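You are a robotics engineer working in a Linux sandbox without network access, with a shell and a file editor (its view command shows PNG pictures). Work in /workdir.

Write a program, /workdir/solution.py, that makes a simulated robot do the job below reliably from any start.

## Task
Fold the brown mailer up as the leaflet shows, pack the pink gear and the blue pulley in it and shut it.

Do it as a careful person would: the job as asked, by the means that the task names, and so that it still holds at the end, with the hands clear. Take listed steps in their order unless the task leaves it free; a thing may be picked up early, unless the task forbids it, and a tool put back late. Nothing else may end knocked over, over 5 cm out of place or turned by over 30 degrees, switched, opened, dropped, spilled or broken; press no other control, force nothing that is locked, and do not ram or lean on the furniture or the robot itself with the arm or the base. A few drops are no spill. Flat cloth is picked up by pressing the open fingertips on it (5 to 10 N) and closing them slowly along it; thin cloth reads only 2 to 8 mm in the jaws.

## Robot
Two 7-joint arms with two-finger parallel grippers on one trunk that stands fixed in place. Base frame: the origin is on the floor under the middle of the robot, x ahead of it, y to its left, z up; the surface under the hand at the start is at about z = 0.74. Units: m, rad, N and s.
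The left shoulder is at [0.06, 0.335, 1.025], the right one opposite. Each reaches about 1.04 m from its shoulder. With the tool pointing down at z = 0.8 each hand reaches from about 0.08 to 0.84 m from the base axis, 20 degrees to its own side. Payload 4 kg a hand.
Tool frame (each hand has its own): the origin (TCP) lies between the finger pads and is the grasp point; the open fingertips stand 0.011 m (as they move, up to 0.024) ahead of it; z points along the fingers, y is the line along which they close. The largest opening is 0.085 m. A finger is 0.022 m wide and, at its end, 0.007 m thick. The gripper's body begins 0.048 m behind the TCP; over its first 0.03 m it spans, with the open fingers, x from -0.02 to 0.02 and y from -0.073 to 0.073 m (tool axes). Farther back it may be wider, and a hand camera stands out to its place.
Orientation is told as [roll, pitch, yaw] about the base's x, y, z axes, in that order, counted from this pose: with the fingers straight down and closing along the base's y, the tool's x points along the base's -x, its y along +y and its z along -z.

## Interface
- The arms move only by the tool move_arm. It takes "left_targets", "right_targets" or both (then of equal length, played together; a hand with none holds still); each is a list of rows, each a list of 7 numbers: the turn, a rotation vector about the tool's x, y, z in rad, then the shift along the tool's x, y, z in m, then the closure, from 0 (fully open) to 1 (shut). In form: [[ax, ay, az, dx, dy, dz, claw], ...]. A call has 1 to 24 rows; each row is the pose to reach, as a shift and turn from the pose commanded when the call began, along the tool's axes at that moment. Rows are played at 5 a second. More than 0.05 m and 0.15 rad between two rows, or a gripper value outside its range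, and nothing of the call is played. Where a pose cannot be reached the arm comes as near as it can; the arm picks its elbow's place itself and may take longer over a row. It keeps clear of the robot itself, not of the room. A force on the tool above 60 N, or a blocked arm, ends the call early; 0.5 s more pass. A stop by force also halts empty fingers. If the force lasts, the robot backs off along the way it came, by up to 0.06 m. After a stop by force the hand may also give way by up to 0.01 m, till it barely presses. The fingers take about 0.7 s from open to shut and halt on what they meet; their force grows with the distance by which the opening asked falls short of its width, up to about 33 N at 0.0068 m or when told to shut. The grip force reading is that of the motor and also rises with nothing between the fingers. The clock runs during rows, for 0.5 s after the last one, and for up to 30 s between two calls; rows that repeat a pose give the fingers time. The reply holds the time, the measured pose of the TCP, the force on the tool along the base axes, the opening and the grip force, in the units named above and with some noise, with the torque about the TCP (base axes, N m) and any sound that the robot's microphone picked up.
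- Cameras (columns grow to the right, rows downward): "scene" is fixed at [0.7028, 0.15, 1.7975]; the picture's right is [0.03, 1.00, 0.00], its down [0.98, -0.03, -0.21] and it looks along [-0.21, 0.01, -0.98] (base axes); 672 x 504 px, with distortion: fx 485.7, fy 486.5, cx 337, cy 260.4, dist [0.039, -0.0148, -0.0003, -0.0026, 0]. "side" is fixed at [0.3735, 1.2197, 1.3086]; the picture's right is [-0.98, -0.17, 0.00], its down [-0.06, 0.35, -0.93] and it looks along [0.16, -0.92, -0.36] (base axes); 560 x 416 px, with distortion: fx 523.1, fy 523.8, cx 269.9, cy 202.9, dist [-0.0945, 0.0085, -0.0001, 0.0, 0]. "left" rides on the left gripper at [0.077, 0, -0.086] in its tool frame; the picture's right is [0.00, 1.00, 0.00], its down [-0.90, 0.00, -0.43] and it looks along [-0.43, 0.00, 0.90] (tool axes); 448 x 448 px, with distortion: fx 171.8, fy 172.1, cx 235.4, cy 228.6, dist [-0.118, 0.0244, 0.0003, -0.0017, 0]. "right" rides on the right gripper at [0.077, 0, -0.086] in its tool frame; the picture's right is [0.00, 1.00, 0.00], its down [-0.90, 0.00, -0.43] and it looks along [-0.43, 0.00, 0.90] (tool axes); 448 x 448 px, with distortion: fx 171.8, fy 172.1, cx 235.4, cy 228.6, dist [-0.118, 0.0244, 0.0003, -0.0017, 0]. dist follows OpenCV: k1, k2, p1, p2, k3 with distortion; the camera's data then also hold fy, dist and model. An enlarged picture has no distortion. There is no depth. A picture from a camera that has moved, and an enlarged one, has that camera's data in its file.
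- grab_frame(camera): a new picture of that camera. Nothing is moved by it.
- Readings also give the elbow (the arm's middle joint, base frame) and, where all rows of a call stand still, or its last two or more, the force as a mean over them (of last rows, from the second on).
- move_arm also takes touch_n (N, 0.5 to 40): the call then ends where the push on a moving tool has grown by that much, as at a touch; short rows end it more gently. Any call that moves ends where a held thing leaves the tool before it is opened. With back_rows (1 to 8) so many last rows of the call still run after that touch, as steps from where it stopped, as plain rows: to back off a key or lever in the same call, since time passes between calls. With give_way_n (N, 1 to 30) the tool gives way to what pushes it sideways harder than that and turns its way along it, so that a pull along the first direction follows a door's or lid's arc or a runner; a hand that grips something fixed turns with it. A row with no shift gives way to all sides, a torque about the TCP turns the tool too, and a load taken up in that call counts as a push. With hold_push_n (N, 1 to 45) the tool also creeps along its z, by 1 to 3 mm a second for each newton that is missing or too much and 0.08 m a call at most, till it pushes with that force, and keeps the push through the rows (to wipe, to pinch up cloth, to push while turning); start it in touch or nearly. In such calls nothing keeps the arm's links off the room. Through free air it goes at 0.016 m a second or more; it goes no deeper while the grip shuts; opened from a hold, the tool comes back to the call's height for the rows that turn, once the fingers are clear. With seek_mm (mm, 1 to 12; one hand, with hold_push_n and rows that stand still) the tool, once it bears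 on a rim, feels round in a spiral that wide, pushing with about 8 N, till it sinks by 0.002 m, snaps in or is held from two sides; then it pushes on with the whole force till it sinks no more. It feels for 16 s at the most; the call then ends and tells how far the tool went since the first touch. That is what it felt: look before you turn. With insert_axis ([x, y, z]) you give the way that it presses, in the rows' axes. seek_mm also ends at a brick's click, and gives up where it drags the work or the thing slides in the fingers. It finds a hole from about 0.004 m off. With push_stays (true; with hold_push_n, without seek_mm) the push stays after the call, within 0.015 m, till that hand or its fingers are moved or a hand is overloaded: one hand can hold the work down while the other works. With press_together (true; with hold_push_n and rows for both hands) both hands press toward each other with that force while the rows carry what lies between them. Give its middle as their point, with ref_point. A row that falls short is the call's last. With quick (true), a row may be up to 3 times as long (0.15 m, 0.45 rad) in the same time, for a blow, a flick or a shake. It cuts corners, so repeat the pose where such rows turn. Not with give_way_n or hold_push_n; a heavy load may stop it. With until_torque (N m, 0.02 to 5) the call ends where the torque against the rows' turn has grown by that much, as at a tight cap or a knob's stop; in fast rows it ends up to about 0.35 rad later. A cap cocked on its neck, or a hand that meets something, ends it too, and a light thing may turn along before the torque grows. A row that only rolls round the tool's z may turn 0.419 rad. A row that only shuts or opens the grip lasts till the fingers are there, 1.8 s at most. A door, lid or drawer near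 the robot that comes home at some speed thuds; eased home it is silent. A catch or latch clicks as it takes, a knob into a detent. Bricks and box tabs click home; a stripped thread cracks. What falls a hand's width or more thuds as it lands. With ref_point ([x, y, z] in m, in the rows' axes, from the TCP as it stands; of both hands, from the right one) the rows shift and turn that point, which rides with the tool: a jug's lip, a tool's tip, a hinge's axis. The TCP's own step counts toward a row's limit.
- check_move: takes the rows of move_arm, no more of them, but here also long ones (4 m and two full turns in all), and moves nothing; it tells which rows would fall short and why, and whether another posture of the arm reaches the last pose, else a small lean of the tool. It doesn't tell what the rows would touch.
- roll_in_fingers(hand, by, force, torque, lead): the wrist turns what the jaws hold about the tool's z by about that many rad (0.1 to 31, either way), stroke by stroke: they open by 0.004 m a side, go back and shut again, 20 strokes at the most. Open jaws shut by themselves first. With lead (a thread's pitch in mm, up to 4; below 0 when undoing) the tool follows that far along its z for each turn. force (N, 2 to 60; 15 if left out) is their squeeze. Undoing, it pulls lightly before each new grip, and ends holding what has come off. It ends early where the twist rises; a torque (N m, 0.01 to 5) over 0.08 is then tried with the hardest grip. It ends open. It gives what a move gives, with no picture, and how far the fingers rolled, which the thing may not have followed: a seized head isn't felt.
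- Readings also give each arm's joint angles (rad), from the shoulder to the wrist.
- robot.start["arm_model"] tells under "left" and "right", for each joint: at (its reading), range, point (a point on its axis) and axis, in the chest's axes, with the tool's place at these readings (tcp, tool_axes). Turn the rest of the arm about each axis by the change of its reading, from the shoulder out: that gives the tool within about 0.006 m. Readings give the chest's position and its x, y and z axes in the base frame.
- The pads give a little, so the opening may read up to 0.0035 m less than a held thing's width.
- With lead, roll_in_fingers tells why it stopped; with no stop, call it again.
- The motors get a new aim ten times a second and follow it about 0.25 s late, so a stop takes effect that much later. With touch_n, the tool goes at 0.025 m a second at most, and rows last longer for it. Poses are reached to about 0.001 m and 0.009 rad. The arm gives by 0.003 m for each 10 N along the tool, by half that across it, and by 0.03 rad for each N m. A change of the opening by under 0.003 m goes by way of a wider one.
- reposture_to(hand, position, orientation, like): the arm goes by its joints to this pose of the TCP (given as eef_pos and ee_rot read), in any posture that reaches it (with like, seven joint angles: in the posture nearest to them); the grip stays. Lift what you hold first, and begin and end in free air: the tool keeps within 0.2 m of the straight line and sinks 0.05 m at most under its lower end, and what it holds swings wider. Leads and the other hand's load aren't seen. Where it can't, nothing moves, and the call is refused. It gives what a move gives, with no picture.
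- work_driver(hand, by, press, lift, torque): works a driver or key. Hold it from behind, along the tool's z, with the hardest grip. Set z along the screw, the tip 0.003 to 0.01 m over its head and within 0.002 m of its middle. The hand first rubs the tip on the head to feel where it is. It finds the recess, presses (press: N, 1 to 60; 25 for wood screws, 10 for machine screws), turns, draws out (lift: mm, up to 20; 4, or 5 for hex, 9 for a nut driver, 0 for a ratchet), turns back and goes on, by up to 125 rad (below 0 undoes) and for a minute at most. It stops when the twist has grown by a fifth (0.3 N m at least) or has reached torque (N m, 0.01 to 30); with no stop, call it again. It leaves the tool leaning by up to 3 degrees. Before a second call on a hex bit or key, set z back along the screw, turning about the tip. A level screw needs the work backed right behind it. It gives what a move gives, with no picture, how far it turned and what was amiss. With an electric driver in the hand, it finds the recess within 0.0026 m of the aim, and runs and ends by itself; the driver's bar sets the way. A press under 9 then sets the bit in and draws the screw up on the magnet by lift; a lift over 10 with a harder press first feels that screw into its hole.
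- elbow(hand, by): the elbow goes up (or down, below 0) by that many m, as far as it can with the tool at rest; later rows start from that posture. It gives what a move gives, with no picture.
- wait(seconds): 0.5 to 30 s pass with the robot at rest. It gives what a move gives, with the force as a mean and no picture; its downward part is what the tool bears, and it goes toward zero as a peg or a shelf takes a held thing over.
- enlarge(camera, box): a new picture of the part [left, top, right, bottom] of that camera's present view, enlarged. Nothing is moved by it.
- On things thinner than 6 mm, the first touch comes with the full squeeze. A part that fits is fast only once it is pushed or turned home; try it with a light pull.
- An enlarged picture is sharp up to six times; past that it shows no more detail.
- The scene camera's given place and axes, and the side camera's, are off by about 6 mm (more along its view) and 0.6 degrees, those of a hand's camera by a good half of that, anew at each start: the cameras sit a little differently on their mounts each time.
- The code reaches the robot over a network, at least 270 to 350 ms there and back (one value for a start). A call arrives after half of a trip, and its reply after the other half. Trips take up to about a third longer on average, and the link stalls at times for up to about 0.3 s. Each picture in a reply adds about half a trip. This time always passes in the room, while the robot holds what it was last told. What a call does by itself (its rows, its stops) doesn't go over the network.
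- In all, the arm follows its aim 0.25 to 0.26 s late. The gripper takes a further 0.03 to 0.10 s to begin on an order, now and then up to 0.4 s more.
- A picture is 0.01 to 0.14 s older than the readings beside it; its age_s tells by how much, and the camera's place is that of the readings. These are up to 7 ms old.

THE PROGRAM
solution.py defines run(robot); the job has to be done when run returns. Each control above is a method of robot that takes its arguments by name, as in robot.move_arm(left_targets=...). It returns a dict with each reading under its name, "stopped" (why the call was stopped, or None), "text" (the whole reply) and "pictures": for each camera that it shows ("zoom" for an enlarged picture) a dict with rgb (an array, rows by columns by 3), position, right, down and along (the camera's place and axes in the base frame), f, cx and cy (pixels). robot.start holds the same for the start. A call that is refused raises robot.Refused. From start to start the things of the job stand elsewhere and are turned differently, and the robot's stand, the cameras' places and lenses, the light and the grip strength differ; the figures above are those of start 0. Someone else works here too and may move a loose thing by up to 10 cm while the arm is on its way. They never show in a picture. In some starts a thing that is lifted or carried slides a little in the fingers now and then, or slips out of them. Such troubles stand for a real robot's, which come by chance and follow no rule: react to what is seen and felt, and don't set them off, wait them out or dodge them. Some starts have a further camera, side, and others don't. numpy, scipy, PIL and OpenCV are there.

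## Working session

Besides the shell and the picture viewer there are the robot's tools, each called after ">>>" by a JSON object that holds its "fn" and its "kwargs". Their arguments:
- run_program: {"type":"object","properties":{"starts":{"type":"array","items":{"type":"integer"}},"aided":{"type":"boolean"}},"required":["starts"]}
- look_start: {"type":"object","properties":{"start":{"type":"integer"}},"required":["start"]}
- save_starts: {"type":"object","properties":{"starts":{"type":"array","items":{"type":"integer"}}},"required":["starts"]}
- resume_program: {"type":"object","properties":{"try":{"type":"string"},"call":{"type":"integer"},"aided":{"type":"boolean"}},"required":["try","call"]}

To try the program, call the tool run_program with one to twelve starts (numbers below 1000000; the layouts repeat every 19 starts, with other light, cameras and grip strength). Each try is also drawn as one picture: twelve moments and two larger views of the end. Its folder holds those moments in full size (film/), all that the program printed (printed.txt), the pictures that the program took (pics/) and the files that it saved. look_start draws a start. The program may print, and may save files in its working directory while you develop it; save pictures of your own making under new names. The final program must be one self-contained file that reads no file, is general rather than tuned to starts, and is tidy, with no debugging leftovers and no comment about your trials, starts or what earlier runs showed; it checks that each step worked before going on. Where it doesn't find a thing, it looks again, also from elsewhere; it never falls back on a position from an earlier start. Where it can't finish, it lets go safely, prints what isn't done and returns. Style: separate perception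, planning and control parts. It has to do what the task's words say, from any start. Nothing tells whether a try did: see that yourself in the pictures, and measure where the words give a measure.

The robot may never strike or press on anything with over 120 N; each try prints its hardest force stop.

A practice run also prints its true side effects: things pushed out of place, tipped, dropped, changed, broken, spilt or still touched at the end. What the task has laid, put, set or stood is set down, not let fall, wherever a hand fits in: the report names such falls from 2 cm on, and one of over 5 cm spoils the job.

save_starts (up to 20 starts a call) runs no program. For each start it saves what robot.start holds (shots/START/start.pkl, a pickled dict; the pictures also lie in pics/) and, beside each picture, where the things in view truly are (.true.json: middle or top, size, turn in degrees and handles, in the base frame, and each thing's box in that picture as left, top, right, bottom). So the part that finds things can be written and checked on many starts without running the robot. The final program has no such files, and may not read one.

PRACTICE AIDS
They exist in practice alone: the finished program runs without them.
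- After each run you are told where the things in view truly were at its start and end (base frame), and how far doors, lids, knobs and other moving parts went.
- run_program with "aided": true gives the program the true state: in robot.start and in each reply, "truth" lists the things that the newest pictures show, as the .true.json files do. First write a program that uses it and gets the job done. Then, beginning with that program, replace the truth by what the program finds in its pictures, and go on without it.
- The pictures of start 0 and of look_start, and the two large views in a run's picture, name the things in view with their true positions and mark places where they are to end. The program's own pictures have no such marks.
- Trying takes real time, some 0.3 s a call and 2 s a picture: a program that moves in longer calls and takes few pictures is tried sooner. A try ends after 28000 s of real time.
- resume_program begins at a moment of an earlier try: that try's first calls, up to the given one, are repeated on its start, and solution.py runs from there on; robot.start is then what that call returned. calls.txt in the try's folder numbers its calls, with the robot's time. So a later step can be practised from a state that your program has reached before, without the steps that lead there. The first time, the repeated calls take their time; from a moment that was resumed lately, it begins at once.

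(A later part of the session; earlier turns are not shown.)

```bash
cd /workdir/runs; f(){ echo "#$1"; sed -n "/^== $2/,\$p" 063_start$1/log.txt | cut -c1-150 | sed -n "$3p"; }; f 5 2 1,9; f 10 2 1,9; f 6 2 1,22;  f 9 8 12,21; f 11 8 5,10; f 11 8 14,22
```

```text
#5
== 2 lift the front wall call 65 t=78 first=1 pose [426 -66 740 11] mat[448 -32 740]
  note: right hand out of reach, approached as far as the arm can: row 22 (row 22: joint 6, 7 at its end (1 is at the shoulder); short by 0.007 m and 
69 lift_fron:277>hover:117 l[56 52 88] r[-29 -115 97]j7=-3.06
!! SETBACK the left hand fell short of its pose
70 withdraw:576>let_go:76 l[61 76 145]
72 withdraw:577>stand_by:82 l[45 378 252]w60.1
73 withdraw:576>let_go:76 r[-30 -123 156]j7=-3.06
  note: right hand out of reach, approached as far as the arm can: row 1 (row 1: joint 6, 7 at its end (1 is at the shoulder); short by 0.019 m and 0.
74 withdraw:577>stand_by:82 r[-32 -125 165]j7=-3.06
#10
== 2 lift the front wall call 54 t=61 first=-1 pose [674 52 740 164] mat[748 20 740]
  note: left hand out of reach, approached as far as the arm can: row 10 (row 10: joint 7 at its end (1 is at the shoulder); short by 0.007 m and 0.03
58 lift_fron:277>hover:117 l[96 -67 85]j7=-3.06j56=-1.6,1.90 r[-95 89 81] m[3 5 0]
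!! SETBACK the left hand fell short of its pose
59 withdraw:576>let_go:76 l[102 -80 143]j7=-3.06 m[3 5 0]
  note: left hand out of reach, approached as far as the arm can: row 1 (row 1: joint 7 at its end (1 is at the shoulder); short by 0.032 m and 0.017 
60 withdraw:577>stand_by:82 l[102 -80 142]j7=-3.06 m[3 5 0]
61 withdraw:576>let_go:76 r[-102 111 138] m[3 5 0]
  note: right hand out of reach, approached as far as the arm can: row 3 (row 3: joint 4 at its end (1 is at the shoulder); short by 0.012 m and 0.0 r
#6
== 2 lift the front wall call 41 t=46 first=-1 pose [454 54 740 -162] mat[496 16 740]
46 lift_fron:277>hover:117 l[-27 -146 110] r[-30 7 95]
49 FIT lift_fron:277>hover:118 ag0.93 err[-1.3 -1.2 0.2]  |
52 FIT lift_fron:278>calibrate:150 ag0.98 err[-0.8 -0.4 0.3]  |
53 lift_fron:282 l[-27 -134 8] r[-31 5 19]
54 lift_fron:283 r[-29 7 7]F[4 4 23]
55 lift_fron:283 r[-29 7 7]F[2 3 25]
56 lift_fron:284>feel_mat:299 l[-27 -131 0]F[1 -1 4] rF[2 3 25]
57 lift_fron:286>pry:307 l[-27 -131 0] rF[2 4 24]
58 lift_fron:286>pry:310 l[-26 -124 0]F[2 -13 5] rF[1 3 25]
59 lift_fron:286>pry:318 l[-26 -116 30]F[0 -14 3] rF[1 3 25] fw=29
60 lift_fron:287 l[-27 -131 6] rF[2 3 27] fw=9
61 lift_fron:289>pry:307 l[-26 -131 1] rF[1 3 25]
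62 lift_fron:289>pry:310 l[-28 -123 0]F[0 -9 5] rF[1 3 25]
63 lift_fron:289>pry:318 l[-26 -99 28]F[0 -3 -2] rF[1 3 25] fw=46
!! SETBACK the front wall slipped off the finger
64 withdraw:576>let_go:76 l[-27 -122 85] rF[2 3 25] fw=19
65 withdraw:577>stand_by:82 l[-34 -288 250]w59.8 rF[3 5 26]
66 withdraw:576>let_go:76 r[-16 31 46] m[2 3 0]
68 withdraw:577>stand_by:82 r[167 341 250]w60.2 m[2 3 0]
70 lift_fron:273 l[-28 -145 110] r[-31 7 94] m[2 3 0]
73 FIT lift_fron:274>gauge:111 ag0.97 err[-0.8 0 0.1] front=18 |
#9
310 shut_lid:515 l[-103 76 144]w46.4
311 shut_lid:516 l[-71 45 137]w46.4 m[0 -3 0]
312 shut_lid:518 l[-60 53 136]w5.6 m[1 -4 0] llw=172 gear[-40 23 12]
313 shut_lid:522>release:60 r[61 54 128]w36.1 m[1 -4 0]
314 shut_lid:522>release:62 r[144 55 166]w36.1 m[1 -4 0]
315 shut_lid:523>fold_wing:502 r[182 90 148] m[1 -4 0]
316 shut_lid:523>fold_wing:503 r[110 77 121] m[1 -4 0]
317 shut_lid:523>fold_wing:504 r[60 21 115]F[4 1 -1] m[-23 -26 -20] l=1 rlw=30 gear[-36 18 12] pull[33 14 12]
318 shut_lid:523>fold_wing:505 lF[-8 0 0] r[51 34 115]F[8 -1 0]j56=-0.0,-0.13 m[-23 -22 -18] rlw=57 gear[-36 18 12] pull[33 14 12]
320 shut_lid:523>fold_wing:507 r[133 18 134] m[3 -7 -2] rlw=30 gear[-36 15 12] pull[33 9 12]
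#11
317 shut_lid:513>pinch:49 r[62 54 127]w35.8
318 shut_lid:513>pinch:52 r[62 54 128]F[0 0 2]w3.0 m[1 -4 0] l=3 pull[29 17 11]
319 shut_lid:514>fold_wing:502 l[-184 90 148] m[1 -4 0]
320 shut_lid:514>fold_wing:503 l[-110 77 122] m[1 -4 0]
321 shut_lid:514>fold_wing:504 l[-58 22 116]j56=-0.0,-0.18 m[2 -4 0] llw=129 gear[-40 24 12]
322 shut_lid:514>fold_wing:505 l[-48 36 116]j56=-0.0,-0.49 llw=155
#11
326 shut_lid:516 l[-70 46 136]w46.0 m[1 -4 0]
327 shut_lid:518 l[-60 53 137]w5.4 m[2 -5 0] llw=172
328 shut_lid:522>release:60 r[62 54 128]w36.1 m[2 -5 0]
329 shut_lid:522>release:62 r[144 55 166]w36.1 m[2 -5 0]
330 shut_lid:523>fold_wing:502 r[183 91 148] m[2 -5 0]
331 shut_lid:523>fold_wing:503 r[109 76 121] m[2 -5 1]
332 shut_lid:523>fold_wing:504 lF[-24 5 3] r[68 21 115]F[23 -4 2] m[-35 -16 -18] l=1 rlw=20 gear[-39 22 12] pull[29 12 12]
333 shut_lid:523>fold_wing:505 lF[-23 4 4] r[62 37 115]F[18 -3 4]j56=0.1,0.05 m[-36 -16 -14] tilt5 l=5 rlw=40 gear[-41 22 16]t5 pull[26 14 16]t6
335 shut_lid:523>fold_wing:507 r[132 18 133] m[2 -7 -2] l=2 rlw=38 gear[-44 21 11] pull[25 9 11]
```

```bash
cd /workdir/my && wc -l src/*.py && cat src/e_job.py
```

```text
  151 src/a_geometry.py
  339 src/b_perception.py
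  247 src/c_planning.py
  138 src/d_control.py
  589 src/e_job.py
    9 src/overlay.py
  102 src/z_dev.py
 1575 total
# ======================================================================================
# The job
# ======================================================================================

PARTS = {'pink gear': LEFT, 'blue pulley': RIGHT}        # with their places in the mailer
SURE = .5                                                # share of the outline that has to agree
BACK_HELD = 86                                           # keeps the lid's wings off a rising side
FLAT, RAISED, BENT, CURLED, CAUGHT = range(5)
SIDE_STAGES = ((0, 0, 0), (50, 0, 0), (50, 45, 5), (50, 45, 60), (90, 83, 96))


def side_folds(s, stage):
    return dict(zip((('outer', s), ('top', s), ('inner', s)), SIDE_STAGES[stage]))


def require(condition, complaint):
    if not condition:
        raise Setback(complaint)


class Job:
    """The steps of the job. Each may be run again after a setback, once the hands have let go."""

    def __init__(self, robot):
        self.arms = Arms(robot)
        self.eyes = Eyes(robot, self.arms)
        self.pose, self.folds = None, {}                 # of the mailer
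        self.places = {}                                 # of the parts
        self.prier = RIGHT                               # the hand that pries the front wall up
        self.grips = {}                                  # hand -> what it holds

    # ---- moving, in the mailer's frame

    def go(self, s, *way, **pace):
        self.go_both({s: way}, **pace)

    def go_both(self, ways, **pace):
        self.arms.move({s: [self.pose * hand for hand in way] for s, way in ways.items()}, **pace)

    def hand(self, s):
        return self.pose.inv() * self.arms.aim[s]

    def force(self, s):
        return self.pose.R.T @ self.arms.force(s)

    def pinch(self, s, hand, reach, what):
        """Bring the open fingers round a panel from `reach` away, and shut them on it."""
        self.go(s, hand.backed(reach))
        self.go(s, hand, step=13)
        require(np.linalg.norm(self.force(s)) < 12, f'the fingers struck the {what}')
        self.grips[s] = what
        self.go(s, hand.opened(0), hand.opened(0))
        require(self.holds(s), f'the fingers missed the {what}')

    def holds(self, s):
        return self.arms.opening(s) > .8

    def release(self, s, w=32, reach=80):
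        hand = self.hand(s).opened(w)
        self.go(s, hand, hand)
        self.grips.pop(s, None)
        self.go(s, hand.backed(reach), step=20)

    def carry_mailer(self, s, goal):
        """Slide the mailer, which this hand holds, to a new pose."""
        grip = self.hand(s)
        self.arms.move({s: [goal * grip]}, 15, 4)
        self.pose = goal

    def let_go(self, s):
        if self.grips.get(s) in PARTS:
            self.set_down(s, self.eyes.mat[2])
        elif s in self.grips:
            self.release(s, reach=60)
        elif self.height(s) < 230:
            self.arms.move({s: [self.arms.aim[s].backed(60)]}, 15)

    def height(self, s):
        return self.arms.aim[s].t[2] - self.eyes.mat[2]

    def stand_by(self, *sides, aside=330):
        self.arms.move({s: [self.arms.aim[s].moved(EZ * max(240 - self.height(s), 0)),
                            standing_by(s, self.eyes.mat, aside)] for s in sides})

    # ---- looking

    def locate(self, views):
        """Fit the mailer to the views. Gives how far it is from where it was thought to be."""
        fit = fit_mailer(views, self.pose, self.folds)
        if fit[2] < SURE + .2:
            guess = search_mailer(views, self.pose, self.folds, 150, range(-40, 41, 5))
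            fit = max(fit, fit_mailer(views, guess, self.folds), key=lambda fit: fit[2])
        pose, folds, agreement, _ = fit
        require(agreement > SURE, 'the mailer does not look as expected')
        shift = np.linalg.norm(pose.t - self.pose.t) + 2 * abs(wrap(pose.yaw - self.pose.yaw))
        self.pose, self.folds = pose, folds
        return shift

    def look(self):
        return self.locate(self.eyes.views())

    def which(self, choices, lead=0):
        """Look which of these states of some creases is so, and take it over."""
        views = self.eyes.views()
        choice = likeliest(views, self.pose, [{**self.folds, **folds} for folds in choices], lead)
        self.folds.update(choices[choice])
        self.locate(views)
        return choice

    def gauge(self, name, angles):
        self.which([{name: angle} for angle in angles])
        return self.folds[name]

    def hover(self, ways):
        """Bring the hands near the mailer, and follow it if it has been moved meanwhile."""
        for moves in range(4):
            self.go_both(ways() if callable(ways) else ways)
            if self.look() < 12:
                return moves
        raise Setback('the mailer does not stay in place')

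    def seek(self, name):
        """Where a part stands on the table: looked for from where the hands are, then from elsewhere."""
        mat = self.eyes.mat
        for lookout in (None, (0, 0), (-70, 160), (170, 160), (-70, -60), (170, -60)):
            if lookout:
                self.stand_by(*SIDES)
                self.arms.move({s: [standing_by(s, mat).moved(vec(lookout[0], s * lookout[1], 0))] for s in SIDES})
            near = self.places.get(name, mat)
            for view in sorted(self.eyes.views(), key=lambda view: np.linalg.norm(view.mount.t - near)):
                place = find_part(view, name, mat[2], near, 600 if lookout or name not in self.places else 150)
                if place is not None:
                    self.places[name] = place
                    return place
        raise Setback(f'the {name} is not to be seen')

    def survey(self):
        self.stand_by(*SIDES)
        for shift in ((0, 0, 0), (-120, 0, 60), (120, 0, 100)):
            self.arms.move({s: [standing_by(s, self.eyes.mat).moved(vec(*shift))] for s in SIDES})
            views = self.eyes.views()
            self.eyes.take_bearings(views)
            guess = search_mailer(views, lying(*self.eyes.mat, 0), {}, 350, range(0, 360, 5))
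            if self.calibrate(views, guess):
                return
        raise Setback('the blank is not to be seen')

    def calibrate(self, views, guess):
        """Fit the cameras' mounts along with the flat blank."""
        pose, _, agreement, errors = fit_mailer(views, guess, {}, calibrate=True)
        if agreement > SURE:
            self.pose = lying(*pose.t[:2], self.eyes.mat[2], pose.yaw)
            self.eyes.errors.update(errors)
        return agreement > SURE

    # ---- the parts

    def pick_up(self, name):
        """Gives the hand that then holds the part, just above the table."""
        mat, place = self.eyes.mat, self.seek(name)
        s = LEFT if place[1] > (mat if not self.folds else self.pose.t)[1] else RIGHT
        for _ in range(4):
            camera = best_camera_side(s, place, self.pose(rim_points(self.folds)[0]), mat)
            above = part_grip(place, camera, PART_SPAN).moved(EZ * 65)
            high = EZ * (175 if np.linalg.norm((above.t - self.arms.aim[s].t)[:2]) > 25 and self.folds else 0)
            self.arms.move({s: [self.arms.aim[s].moved(EZ * max(65 + high[2] - self.height(s), 0)),
                                above.moved(high), above]})
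            before, place = place, self.seek(name)
            if np.linalg.norm(place - before) < 15 and self.height(s) < 100:
                break
        else:
            raise Setback(f'the {name} does not stay in place')
        grip = part_grip(place, camera, PART_SPAN)
        self.arms.move({s: [grip.moved(EZ * 30), grip]}, 12)
        require(self.arms.force(s)[2] < 8, f'the fingers landed on the {name}')
        self.grips[s] = name
        self.arms.move({s: [grip.opened(PART_HOLD)] * 4 + [grip.opened(PART_HOLD).moved(EZ * 12)]}, 8)
        self.check_part(s)
        return s

    def check_part(self, s):
        if self.arms.opening(s) < PART_HOLD + 3:
            raise Setback(f'the {self.grips.pop(s)} is not between the fingers')

    def set_down(self, s, z, w=PART_SPAN):
        """Lower the part that this hand holds onto a surface at height z, and leave it there."""
        hand = self.arms.aim[s]
        hand = hand.moved(EZ * (z + 4 - hand.t[2]))
        for above in (18, 9, 0):
            if self.arms.force(s)[2] < 4 and self.arms.aim[s].t[2] > hand.t[2] + above:
                self.arms.move({s: [hand.moved(EZ * above)]}, 12)
        hand = self.arms.aim[s]
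        self.arms.move({s: [hand.opened(w)] * 3 + [hand.opened(w).moved(EZ * 70)]}, 20)
        self.places[self.grips.pop(s)] = hand.t - 4 * EZ

    def park(self, name):
        """Take a part round the blank to the far corner of the mat."""
        s = self.pick_up(name)
        hand, goal = self.arms.aim[s], parking_place(s, self.eyes.mat)
        self.arms.move({s: [hand.moved((goal - hand.t) * (1, 1, 0))]}, 25)
        self.check_part(s)
        self.set_down(s, goal[2])
        self.stand_by(s)

    def pack(self, name):
        slot = PARTS[name]
        self.stand_by(*SIDES)
        if self.is_packed(name):
            return
        s = self.pick_up(name)
        grip = packed_grip(slot, PART_HOLD)
        self.go(s, *past_the_wing(s, self.hand(s)), step=25)
        self.check_part(s)
        self.look()
        self.go(s, grip.moved(vec(s * 150 - grip.t[0], -15 - grip.t[1], 85)), grip.moved(EZ * 85), step=25)
        self.check_part(s)
        self.go(s, grip.moved(EZ * 12), step=14)
        require(np.linalg.norm(self.force(s)) < 10, f'the {name} struck the mailer')
        self.go(s, grip.moved(EZ), grip.moved(EY * 29 + EZ), step=5)
        free = grip.moved(EY * 29).opened(57)
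        self.go(s, free, free, free, free.moved(EZ * 30), step=10)
        self.grips.pop(s)
        self.go(s, free.moved(EZ * 110 - EY * 15), surveying(s))
        require(self.is_packed(name), f'the {name} is not seen in the mailer')

    def is_packed(self, name):
        views = self.eyes.views()
        self.locate(views)
        return any(lies_in(view, name, self.pose) for view in views)

    # ---- the blank

    def lay_ready(self):
        """Clear the way, then slide and turn the blank till a hand can get at its front wall."""
        self.look()
        self.prier, goal = prying_pose(self.pose, self.eyes.mat)
        for name in PARTS:
            if in_the_way(self.seek(name), self.pose, goal, self.eyes.mat):
                self.park(name)

        def fingers(pose, spots, z=0):
            return {s: pressing(s, pose(spot) + z * EZ, 20) for s, spot in spots.items()}

        for _ in range(9):
            slide = goal(BLANK_MIDDLE) - self.pose(BLANK_MIDDLE)
            if abs(wrap(goal.yaw - self.pose.yaw)) < 10 and np.linalg.norm(slide) < 30:
                return
            spots, way = next_stroke(self.pose, goal)
            self.arms.move({s: [hand] for s, hand in fingers(self.pose, spots, 70).items()})
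            if self.look() > 12:
                continue
            touch = fingers(self.pose, spots)
            self.arms.move({s: [hand.moved(EZ * 15)] for s, hand in touch.items()})
            self.arms.bear(touch, 8 * EZ)
            sunk = {s: self.arms.aim[s].t - touch[s].t for s in SIDES}
            self.arms.move({s: [fingers(pose, spots)[s].moved(sunk[s]) for pose in way] for s in SIDES}, 14)
            self.arms.move({s: [fingers(way[-1], spots, z)[s] for z in (5, 70)] for s in SIDES}, 25)
            self.pose = way[len(way) * 3 // 4]
            self.look()
        raise Setback('the blank does not follow the fingers')

    def lift_front_wall(self):
        """One hand holds the floor down while the other pries the front wall up and pushes it over."""
        s = self.prier

        def holder(z):
            return self.pose.inv() * pressing(-s, self.pose((s * 27, 16, z)), 25, 262)

        def above():
            return {s: [prying(s, -135, 110)], -s: [holder(90)]}

        if self.folds:
            self.go_both(above())
            self.gauge('front', (0, 10, 20, 35, 50, 70, 88))
        else:
            views = self.eyes.views()
            if not self.hover(above):
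                self.calibrate(views + self.eyes.views(), self.pose)
        angle = self.folds.setdefault('front', 0)
        if angle > 45:
            return
        self.go_both({s: [prying(s, -122, 40), prying(s, -122, 8)], -s: [holder(15)]})
        self.arms.bear({-s: self.pose * holder(CARD)}, self.pose.R @ (0, 4, 28))
        floor = self.feel_mat(s)
        if angle < 5:
            self.pry(s, floor, 0, 30, 14)
            self.go(s, prying(s, -120, 28), prying(s, -120, 6), step=10)
            angle = 8
        self.pry(s, floor, angle, max(42, angle + 10), 10)
        self.go(s, prying(s, -75, 36, 20), *[on_front(s, a) for a in range(70, 121, 10)], step=6)
        self.arms.wait(1)
        self.go(s, *[on_front(s, a) for a in (100, 80)], on_front(s, 62, 10), step=12)
        self.go_both({s: [on_front(s, 62, 10).backed(90)], -s: [holder(8), holder(90)]}, step=20)
        require(self.gauge('front', (0, 20, 35, 50, 65, 80)) > 45, 'the front wall does not stay up')

    def feel_mat(self, s):
        """The height at which the prying finger grazes the mat."""
        for z in (-2, -4.5, -7):
            self.go(s, prying(s, -120, z), step=3)
            if self.force(s)[2] > 3:
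                return self.pose.inv()(self.arms.measured(s).t)[2]
        raise Setback('the finger does not reach the mat')

    def pry(self, s, floor, start, end, force):
        """Press the finger against the front wall's edge and lift that by friction."""
        y, depth = front_edge(start, 0)
        self.go(s, prying(s, -120, floor - .3), step=4)
        press = .61 * force
        for _ in range(4):
            self.go(s, prying(s, y + press, floor - .3), step=3)
            lack = force + self.force(s)[1]
            if abs(lack) < 2:
                break
            press += .55 * lack
        else:
            raise Setback('the finger does not find the front wall')
        tilt = .7 * (start > 0)
        self.go(s, *[prying(s, *front_edge(a, press), (a - start) * tilt, depth).moved(EZ * (floor - .3))
                     for a in np.linspace(start, end, 10)[1:]])
        require(self.force(s)[1] < -3, 'the front wall slipped off the finger')

    def stand_front_wall(self):
        """Bend the front wall so far over that it springs back to upright, and keep hold of it."""
        s = -self.prier
        self.stand_by(-s, aside=540)
        self.hover(lambda: {s: [front_grip(s, self.folds['front'], 36).backed(75)]})
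        angle = self.folds['front']
        self.pinch(s, front_grip(s, angle, 36), 60, 'front wall')
        if angle < 83:
            self.go(s, *[front_grip(s, a).moved(-EZ) for a in np.linspace(angle, 157, 10)], spin=5)
            self.folds.update({('front ear', k): -15 for k in SIDES})
            self.arms.wait(3)
        self.go(s, *[front_grip(s, a).moved(-EZ) for a in np.linspace(self.grip_angle(s), 88, 6)], spin=6)
        self.folds['front'] = 88
        require(self.holds(s), 'the front wall slipped out of the fingers')

    def grip_angle(self, s):
        _, y, z = self.hand(s).R[:, 2]
        return np.degrees(np.arctan2(-z, y))

    def raise_back_wall(self):
        """Tip the mailer by its front wall, so that the other hand can take the back wall and turn it up."""
        s = -self.prier
        if self.folds.get('back', 0) > 45:
            return self.steady_back_wall(-s)
        if s not in self.grips:
            self.stand_front_wall()
        grip, angle = self.hand(s), wrap(SQUARE - self.pose.yaw)
        self.arms.move({s: [turned(self.pose, a) * grip for a in np.linspace(0, angle, 12)[1:]]}, 15, 5)
        self.pose = turned(self.pose, angle)
        self.go(-s, surveying(-s))
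        self.look()
        grip = self.hand(s)

        def tipped(roll):
            return rolled(-s, roll, 130) * crease('front', -roll / 3) * grip

        rolls = (13, 10, 7, 4, 2, 0)
        beside = rolled(-s, 16, 130) * back_grip(-s, 0, 40).backed(2)
        self.go_both({s: [tipped(r) for r in (6, 12, 16)], -s: [beside.backed(110).moved(EZ * 40)]}, spin=6)
        self.pinch(-s, beside, 65, 'back wall')
        self.go_both({s: [tipped(r) for r in rolls],
                      -s: [rolled(-s, r, 130) * back_grip(-s, (16 - r) * 4) for r in rolls]}, spin=4)
        self.go(-s, back_grip(-s, 75), back_grip(-s, 85), spin=5)
        self.folds['back'] = 60
        self.release(s, reach=60)
        self.go(s, surveying(s))
        self.go(-s, *[back_grip(-s, a) for a in (100, 110, 120, 130)], spin=4)
        self.arms.wait(3)
        self.go(-s, *[back_grip(-s, a) for a in (118, 102, BACK_HELD)], spin=5)
        self.folds['back'] = BACK_HELD
        require(self.holds(-s), 'the back wall slipped out of the fingers')
        self.look()

    # ---- the sides

    def steady_back_wall(self, s):
        if s not in self.grips:
            self.go_both({k: [surveying(k)] for k in SIDES})
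            angle = self.gauge('back', (45, 60, 75, 88))
            self.go(s, back_grip(s, angle, 36).backed(110).moved(EZ * 30))
            self.pinch(s, back_grip(s, angle, 36), 90, 'back wall')
            self.go(s, back_grip(s, BACK_HELD), spin=3)
            self.folds['back'] = BACK_HELD

    def steady_side_wall(self, s):
        if s not in self.grips:
            self.hover({s: [side_grip(s, 34, 110)]})
            self.pinch(s, side_grip(s, 34), 60, 'side wall')
            self.go(s, self.hand(s).moved(-1.5 * EZ))
        if -s in self.grips:
            self.release(-s, 36, 90)

    def fold_side(self, s):
        """Ears in, wall up, wall rolled over the ears; the other hand holds the mailer."""
        (self.steady_back_wall if s != self.prier else self.steady_side_wall)(-s)
        self.go(s, surveying(s))
        self.carry_mailer(-s, working_pose(self.eyes.mat))
        self.go(s, surveying(s))
        stage = self.side_stage(s)
        if stage < RAISED:
            self.fold_ear(s, 'front', 145)
            self.fold_ear(s, 'back', 150)
            self.go(s, surveying(s).moved(EY * 95))
            ears = [{('front ear', s): a, ('back ear', s): b} for a in (80, 0) for b in (80, 0)]
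            require(self.which(ears, lead=150) == 0, 'an ear does not stay folded')
            self.raise_side(s)
        if stage < BENT:
            self.bend_top(s)
        if stage < CAUGHT:
            self.straighten_front(s)
            self.roll_in(s)

    def side_stage(self, s):
        return self.which([side_folds(s, stage) for stage in range(CAUGHT + 1)])

    def fold_ear(self, s, wall, top):
        def finger(angle, gap=0):
            return on_ear(s, wall, self.folds[wall], angle, gap)

        near = finger(min(self.folds.get((wall + ' ear', s), 0), 0), 12)
        self.go(s, near.backed(75), near)
        self.go(s, *map(finger, range(0, 106, 15)), step=10)
        self.go(s, finger(125), finger(top), step=4)
        self.arms.wait(3)
        away = finger(105).moved(EX * s * 25)
        self.go(s, finger(125), finger(105), away, away.backed(70), step=15)
        self.folds[wall + ' ear', s] = 80

    def raise_side(self, s):
        edge = 130 if s != self.prier else 90
        grip = self.hand(-s)

        def tipped(share):
            return rolled(s, share * 3450 / (215 + edge), edge)

        beside = tipped(1) * inner_grip(s, 0, 10, 44)
        self.go_both({-s: [tipped(1) * grip], s: [beside.backed(90)]})
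        self.pinch(s, beside, 90, 'side wall')
        self.go_both({-s: [tipped(.5) * grip, grip],
                      s: [tipped(.5) * inner_grip(s, 10, 10), inner_grip(s, 22, 8)]}, spin=4)
        self.go(s, *[inner_grip(s, a, 4 * (a < 80)) for a in (32, 42, 52, 62, 72, 82, 91)], spin=5)
        self.folds.update(side_folds(s, RAISED))
        self.arms.wait(3)
        require(self.holds(s), 'the side wall slipped out of the fingers')
        self.go(s, *[inner_grip(s, a) for a in (80, 66, 52)])
        self.release(s, 30)
        self.look()

    def bend_top(self, s):
        """Give the top of the side wall a set, so that it turns over there and not lower down."""
        angle = self.folds['outer', s] - 2
        self.go(s, on_inner(s, angle, 0, 22, 70).backed(70), on_inner(s, angle, 0, 16, 70))
        self.go(s, *[on_inner(s, a, 0, 0, lean) for a, lean in ((60, 66), (75, 60), (90, 55))], step=12)
        self.go(s, *[on_inner(s, 90, bend) for bend in (15, 30, 45, 60, 75, 88)], step=8)
        self.arms.wait(3)
        away = on_inner(s, 55, 55, 6)
        self.go(s, on_inner(s, 90, 60), on_inner(s, 75, 55), away, away.moved(EX * s * 70), step=15)
        self.folds.update(side_folds(s, BENT))
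        self.go(s, beside_wall(s, 215, 50, 62, 72))
        self.look()

    def straighten_front(self, s):
        """A wall that leans out lifts its ear, and the side can't close over that."""
        for _ in range(2):
            if self.folds['front'] > 84.5:
                return
            near = before_front(s, self.folds['front'], 12)
            self.go(s, near.backed(130), near)
            self.go(s, before_front(s, 88), before_front(s, 95), step=4)
            self.arms.wait(2)
            self.go(s, near, step=10)
            self.go(s, near.backed(150), beside_wall(s, 215, 50, 62, 72))
            self.folds['front'] = 85
            self.look()

    def roll_in(self, s):
        """Squeeze the inner wall down against the outer one till its tabs click into the floor."""
        self.go(s, beside_wall(s, 215, 50, 62, 72), beside_wall(s, 170, 20, 62, 72))
        self.go(s, beside_wall(s, 128, 24, 62, 72), beside_wall(s, 105, 30, 60, 72), step=10)
        self.go(s, over_ridge(s, 150, 44), over_ridge(s, 180, 42), over_ridge(s, 210, 41), step=6, spin=4)
        self.go(s, beside_wall(s, 91, 26, 0, 36), beside_wall(s, 91, 14, 0, 33), step=3, spin=4)
        for _ in range(3):
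            self.go(s, *[beside_wall(s, 91, 14, 0, w) for w in (28, 24, 20, 16, 12, 8) for _ in range(2)])
            if self.arms.opening(s) < 11.5:
                break
        self.go(s, beside_wall(s, 89.5, 14, 0, 7.5), beside_wall(s, 89.5, 7, 0, 7.5), step=2)
        self.go(s, beside_wall(s, 95, 15, 0, 20), step=3)
        self.go(s, beside_wall(s, 95, 85, 0, 20), on_ridge(s, 20), on_ridge(s, 20), step=25)
        self.arms.bear({s: self.pose * on_ridge(s)}, 8 * EZ)
        self.go(s, on_ridge(s, 60), surveying(s))
        require(self.side_stage(s) == CAUGHT, 'the side wall has not caught')

    def pack_part(self, name):
        for s in list(self.grips):
            self.release(s, 30, 100)
        self.pack(name)

    # ---- the lid

    def fold_wing(self, s):
        self.go(s, on_wing(s, 0, 14).backed(80))
        self.go(s, on_wing(s, 0, 14), step=20)
        self.go(s, *[on_wing(s, a) for a in range(0, 136, 15)], step=10)
        self.go(s, on_wing(s, 150), on_wing(s, 165), step=5)
        self.arms.wait(3)
        self.go(s, on_wing(s, 140), on_wing(s, 115), on_wing(s, 95, 5), on_wing(s, 95, 5).backed(50), step=15)
        self.folds['wing', s] = 87

    def shut_lid(self):
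        s = RIGHT if self.eyes.mat[1] > 0 else LEFT      # the hand that leads the lid
        self.hover({-s: [surveying(-s), lid_grip(-s, 36).backed(110)], s: [surveying(s)]})
        self.pinch(-s, lid_grip(-s, 36), 100, 'lid')
        self.fold_wing(s)
        self.go(s, over_wing(s, 90, 24, 7).backed(45))
        self.go(s, over_wing(s, 90, 24, 7), step=10)
        self.grips[s] = 'wing'
        self.go(s, over_wing(s, 95, 23), over_wing(s, 120, 22), over_wing(s, 145, 20),
                wing_grip(s, 0, 12), wing_grip(s), wing_grip(s), spin=4)
        self.folds['wing', s] = 175
        require(self.arms.opening(s) > 3.5, 'the fingers missed the wing')
        self.release(-s, 36, 90)
        self.fold_wing(-s)
        self.go(-s, surveying(-s).moved(vec(-s * 80, 60, 90)))
        place = working_pose(self.eyes.mat)
        self.carry_mailer(s, lying(place.t[0], s * 60, place.t[2], SQUARE))
        self.go(-s, on_tuck(-s, 0, 0, 20).backed(70))
        self.look()
        grip = lid_frame().inv() * self.hand(s)
        self.go(-s, on_tuck(-s, 0, 0, 20))
        self.go(-s, *[on_tuck(-s, 0, a) for a in range(0, 121, 15)], step=8)
        self.arms.wait(2)
        angles = (10, 20, 30, 40, 50, 55, 60, 63, 67)
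        self.go_both({-s: [on_tuck(-s, a, 120) for a in angles], s: [lid_frame(a) * grip for a in angles]},
                     step=8, spin=4)
        self.folds.update({'lid': 67, 'tuck': 100, ('wing', s): 90})
        away = on_tuck(-s, 67, 100, 12)
        self.go(-s, on_tuck(-s, 67, 105, 3), away, away.moved(EZ * 55), on_lid(-s, 67, 20), step=12)
        self.go(-s, on_lid(-s, 67), step=6)
        self.release(s, 14, 30)
        self.go(s, self.hand(s).backed(40).moved(EZ * 40), surveying(s))
        self.look()
        self.go(-s, *[on_lid(-s, a) for a in (75, 82, 88, 92, 96)], step=4)
        self.arms.wait(3)
        self.go(-s, on_lid(-s, 90, 60), step=10)
        self.go(-s, surveying(-s))
        self.folds['tuck'] = 90
        require(self.gauge('lid', (60, 75, 90)) > 82, 'the lid does not stay shut')

    def steps(self):
        return [('find the blank', self.survey),
                ('lay the blank ready', self.lay_ready),
                ('lift the front wall', self.lift_front_wall),
                ('stand the front and back walls up', self.raise_back_wall),
                ('fold the first side', lambda: self.fold_side(-self.prier)),
                ('fold the second side', lambda: self.fold_side(self.prier)),
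                *[(f'pack the {name}', lambda name=name: self.pack_part(name)) for name in PARTS],
                ('shut the lid', self.shut_lid)]

    def attempt(self, what, step, tries=3):
        for _ in range(tries):
            try:
                step()
                return True
            except Setback as setback:
                print(f'Setback while trying to {what}: {setback}.')
                self.withdraw()
        return False

    def withdraw(self):
        """Let go and take the hands away; a hand that is hindered tries again after the other."""
        hindered = list(SIDES)
        for _ in range(3):
            for s in list(hindered):
                try:
                    self.let_go(s)
                    self.stand_by(s)
                    hindered.remove(s)
                except Setback as setback:
                    print(f'Setback while letting go: {setback}.')


def run(robot):
    job = Job(robot)
    steps = job.steps()
    while steps and job.attempt(*steps[0]):
        steps.pop(0)
    job.withdraw()
    print('Not done: ' + ', '.join(what for what, _ in steps) + '.' if steps else 'The mailer is packed and shut.')
```

```bash
cd /workdir/my && cat src/c_planning.py
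```

```text
# ======================================================================================
# Planning: hand poses, in the mailer's frame unless a function says otherwise
# ======================================================================================

TIP = vec(11, 7.5)                                       # half the width and thickness of the shut fingertips
OFF_LID = turn(EX, 6, (0, -8, 40))                       # keeps the wrist clear of the upright lid
FAR_SPOTS = (((-182, 0), (182, 0)), ((0, -82), (0, 238)), ((-106, -78), (102, 172)), ((106, -78), (-102, 172)))
PART_SPAN, PART_HOLD = 74, 38                            # openings to go round a part and to hold it
SQUARE = -90                                             # the mailer's yaw with its front toward the robot


def pointing(tip, back, camera, w=0, at=(0, 0, 0)):
    """The hand with its point `at` on `tip`, its wrist toward `back` and its camera toward `camera`."""
    z = -unit(back)
    x = unit(camera - z * (z @ camera))
    R = np.column_stack([x, np.cross(z, x), z])
    return Frame(R, np.asarray(tip, float) - R @ np.asarray(at, float), w)


def touching(point, normal, back, camera):
    """The shut fingers with their foremost corner on a surface that has this normal."""
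    facing = np.clip(pointing(point, back, camera).R.T @ normal / .2, -1, 1)
    return pointing(point, back, camera, 0, at=(*(-TIP * facing[:2]), 0))


def pushing(panel, x, y, gap, back, camera):
    """The shut fingers `gap` off the outer face of a panel, at the point (x, y) of the flat blank."""
    return touching(panel((x, y, -gap)), -panel.R[:, 2], back, camera)


def straddling(a, b, back, camera):
    """The open fingers with their tips on the points a and b."""
    axis = np.cross(camera, b - a)
    return pointing((a + b) / 2, axis * np.sign(axis @ back), camera, np.linalg.norm(b - a))


def outward(s, lean):
    return vec(s * sin(lean), 0, cos(lean))


def rolled(s, angle, edge):
    """The mailer with side s raised, tipped about a line `edge` to the other side of its middle."""
    return turn(EY, -s * angle, (-s * edge, 0, 1.5))


def hand_yaw(s, angle):
    """In the base frame: the camera's side of a hand that is turned inward from the robot by this angle."""
    return vec(-cos(angle), s * sin(angle), 0)


def standing_by(s, mat, aside=330):
    """In the base frame: beside the mat, where the arm hides nothing on it."""
    return pointing((400, mat[1] / 2 - s * aside, mat[2] + 250), EZ, hand_yaw(s, 10), 60)


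def surveying(s):
    return pointing((s * 200, -25, 150), outward(s, 30), -EY)


def pressing(s, point, lean, twist=15):
    """In the base frame: the shut fingers on a level surface, leaning to their own side."""
    return touching(point, EZ, vec(0, -s * sin(lean), cos(lean)), hand_yaw(s, twist))


def next_stroke(blank, goal):
    """In the base frame: the spots of the blank that the hands press, and the poses they drag it through.

    The blank is first slid into place. Then it is turned by two spots that lie far apart.
    """
    angle, slide = wrap(goal.yaw - blank.yaw), goal(BLANK_MIDDLE) - blank(BLANK_MIDDLE)
    if np.linalg.norm(slide) > 30:
        spots = {s: BLANK_MIDDLE - blank.R.T @ EY * s * 80 + CARD * EZ for s in SIDES}
        return spots, [blank.moved(slide * 1.2)]
    strokes = []
    for a, b in FAR_SPOTS:
        for left, right in ((vec(*a, CARD), vec(*b, CARD)), (vec(*b, CARD), vec(*a, CARD))):
            x, y, _ = blank.R @ (left - right)
            slant = np.degrees(np.arctan2(-x, y))
            if abs(slant) < 46:
                stroke = np.clip(slant + angle * 1.25, -46, 46) - slant
                strokes.append((abs(stroke) - abs(slant) / 100, stroke, {LEFT: left, RIGHT: right}))
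    _, stroke, spots = max(strokes, key=lambda entry: entry[0])
    return spots, [turned(blank.moved(slide * k), stroke * k) for k in np.linspace(0, 1, 2 + int(abs(stroke) / 8))[1:]]


def prying_pose(blank, mat):
    """In the base frame: which hand is to raise the front wall, and how the blank has to lie for it."""
    s = RIGHT if abs(wrap(blank.yaw)) <= 90 else LEFT
    yaw = SQUARE + s * np.clip(s * wrap(blank.yaw - SQUARE - 90 * s) + 90, 65, 100)
    middle = vec(min(mat[0] - 30, mat[0] / 2 + 285), mat[1], mat[2])
    return s, lying(*(middle - turn(EZ, yaw)(BLANK_MIDDLE)), yaw)


def turned(pose, angle):
    """In the base frame: the blank turned about its middle."""
    return pose * turn(EZ, angle, BLANK_MIDDLE)


def working_pose(mat):
    """In the base frame: where the mailer stands once its back wall is up."""
    return lying(max(475, mat[0] - 125), mat[1], mat[2], SQUARE)


def parking_place(s, mat):
    """In the base frame: the mat's far corner."""
    return vec(min(mat[0] + 155, 790), mat[1] - s * 255, mat[2])


def in_the_way(part, blank, goal, mat):
    """In the base frame: whether the turning blank or the hands beside it could touch a part."""
    middles = np.linspace(blank(BLANK_MIDDLE), goal(BLANK_MIDDLE), 9)
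    swept = np.linalg.norm((middles - part)[:, :2], axis=1).min() < BLANK_RADIUS + PART_WIDTH / 2 + 8
    beside = abs(part[1] - mat[1]) < 285 and part[0] < max(working_pose(mat).t[0] + 100, middles[-1, 0] + 130)
    return swept or beside


def prying(s, y, z, lean=0, depth=0):
    """The fingers' flat side against the front wall's edge, which meets it `depth` behind the tip."""
    return pointing((s * 27, y, z), vec(0, -sin(lean), cos(lean)), EY, at=(TIP[0], 0, -depth))


def front_edge(angle, press):
    return -FLOOR_Y - WALL * cos(angle) + press, WALL * sin(angle)


def on_front(s, angle, gap=0):
    return pushing(crease('front', angle), s * 27, -FLOOR_Y - 42, gap, vec(0, -sin(32), cos(32)), EY)


def before_front(s, angle, gap=0):
    return pushing(crease('front', angle), s * 55, -FLOOR_Y - 45, gap, outward(s, 50), -EY)


def front_grip(s, angle, w=0):
    return crease('front', angle) * pointing((s * 45, -FLOOR_Y - 31, CARD / 2), -EY, -s * EX, w)


def back_grip(s, angle, w=0):
    return crease('back', angle) * pointing((s * 64, FLOOR_Y + 33, CARD / 2), vec(s * cos(25), sin(25), 0), EY, w)


def side_grip(s, w=0, z=30):
    return OFF_LID * pointing((s * 85, -8, z), EZ, -EY, w)


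def on_ear(s, wall, wall_angle, angle, gap=0):
    panel = crease(wall, wall_angle) * crease((wall + ' ear', s), angle)
    return pushing(panel, s * (EAR_X + 32), 80 if wall == 'back' else -80, gap, outward(s, 50), -EY)


def side_frame(s, outer, bend):
    """The inner wall of a side that is raised by `outer` and bent over its top by `bend`."""
    return crease(('outer', s), outer) * crease(('top', s), min(bend, 90)) * crease(('inner', s), max(bend - 90, 0))


def inner_grip(s, outer, bend=0, w=0):
    return side_frame(s, outer, bend) * pointing((s * 165, 0, CARD / 2), s * EX, -EY, w)


def on_inner(s, outer, bend, gap=0, lean=50):
    return OFF_LID * pushing(side_frame(s, outer, bend), s * (INNER_X + 34), -8, gap, outward(s, lean), -EY)


def beside_wall(s, x, z, lean, w):
    """The open hand over a side, with the tip of its outer finger at (x, z)."""
    return OFF_LID * pointing((s * x, -8, z), outward(s, lean), -EY, w, at=(0, -s * w / 2, 0))


def over_ridge(s, slope, reach):
    """One finger holds the outer wall upright; the other bears on the inner wall, which points at `slope`."""
    outer = vec(s * (OUTER_X + 2.5), -8, 32)
    inner = vec(s * (85.7 + reach * cos(slope) + 2 * sin(slope)), -8, 66.3 + reach * sin(slope) - 2 * cos(slope))
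    return OFF_LID * straddling(outer, inner, outward(s, 40), -EY)


def on_ridge(s, gap=0):
    return OFF_LID * pointing((s * 83, -8, 64.5 + gap), EZ, -EY)


def part_grip(place, camera, w):
    """In the base frame: the fingers around a part that stands at this place."""
    return pointing(place + 4 * EZ, EZ * cos(10) + camera * sin(10), camera, w)


def past_the_wing(s, hand):
    """A low way for a hand that holds a part: out beyond the lid's wing, and on to the mailer's side."""
    x, y, z = hand.t
    x = s * max(s * x, 235 if hand.R[1, 0] < -.9 else 280)
    return [Frame(hand.R, (x, y, z), hand.w), part_grip(vec(x, y, z - 4), -EY, hand.w),
            part_grip(vec(s * 225, -15, z - 4), -EY, hand.w)]


def packed_grip(s, w):
    """The fingers around a part in the mailer; they lean inward to clear the side wall."""
    place = vec(s * 31, -8, CARD)
    return turn(EY, -s * 11, place - s * EX * PART_WIDTH / 2) * part_grip(place + .5 * EZ, -EY, w)


def clearance(hand, points):
    spheres = robot_spheres(hand, hand((0, 0, -400)), LEFT)[:-9]
    return (np.linalg.norm(points[:, None] - spheres[:, :3], axis=2) - spheres[:, 3]).min()


def best_camera_side(s, place, mailer_points, mat):
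    """In the base frame: how to turn the hand to clear the mailer and what stands around the mat."""
    x, y = MAT_SIZE / 2 + 15
    fence = np.concatenate([np.linspace(mat + a, mat + b, 60) for z in (25, 50) for a, b in (
        ((-x, -y, z), (x, -y, z)), ((x, -y, z), (x, y, z)), ((x, y, z), (-x, y, z)))])
    obstacles = np.vstack([fence, mailer_points[mailer_points[:, 2] > mat[2] + 2 * CARD]])
    sides = [hand_yaw(s, angle) for angle in (0, 35, 60, 90, 120, 145, 180, 215, 250)]
    room = [min(clearance(part_grip(place, side, PART_SPAN), obstacles), 5) for side in sides]
    return sides[int(np.argmax(room))]


def lid_frame(angle=0):
    return crease('back', 89) * crease('lid', angle)


def lid_grip(s, w=0):
    return lid_frame() * pointing((s * 62, 178, CARD / 2), vec(s * cos(25), sin(25), 0), EY, w)


def on_wing(s, angle, gap=0):
    swing = np.interp(angle, (0, 90, 170), (-10, 0, 25))
    back = vec(s * cos(20) * cos(swing), sin(20), cos(20) * sin(swing))
    return lid_frame() * pushing(crease(('wing', s), angle), s * (WING_X + 32), 175, gap, back, EY)


def over_wing(s, angle, reach, gap=1):
    """One finger behind the lid and one on the wing, which is folded by this angle."""
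    hand = straddling(vec(s * (WING_X - reach), 186, -gap),
                      crease(('wing', s), angle)((s * (WING_X + reach), 186, -gap)), s * EX, EY)
    return lid_frame() * turn(np.cross(EY, hand.R[:, 2]), 12, hand.t) * hand


def wing_grip(s, lid=0, w=0):
    return lid_frame(lid) * pointing((s * 59, 186, CARD), vec(s * cos(12), sin(12), 0), EY, w)


def on_tuck(s, lid, angle, gap=0):
    return pushing(lid_frame(lid) * crease('tuck', angle), -s * 14, LID_Y + 30, gap, outward(s, 48), -EY)


def on_lid(s, lid, gap=0):
    return pushing(lid_frame(lid), 0, 192, gap, outward(s, 30), -EY)
```

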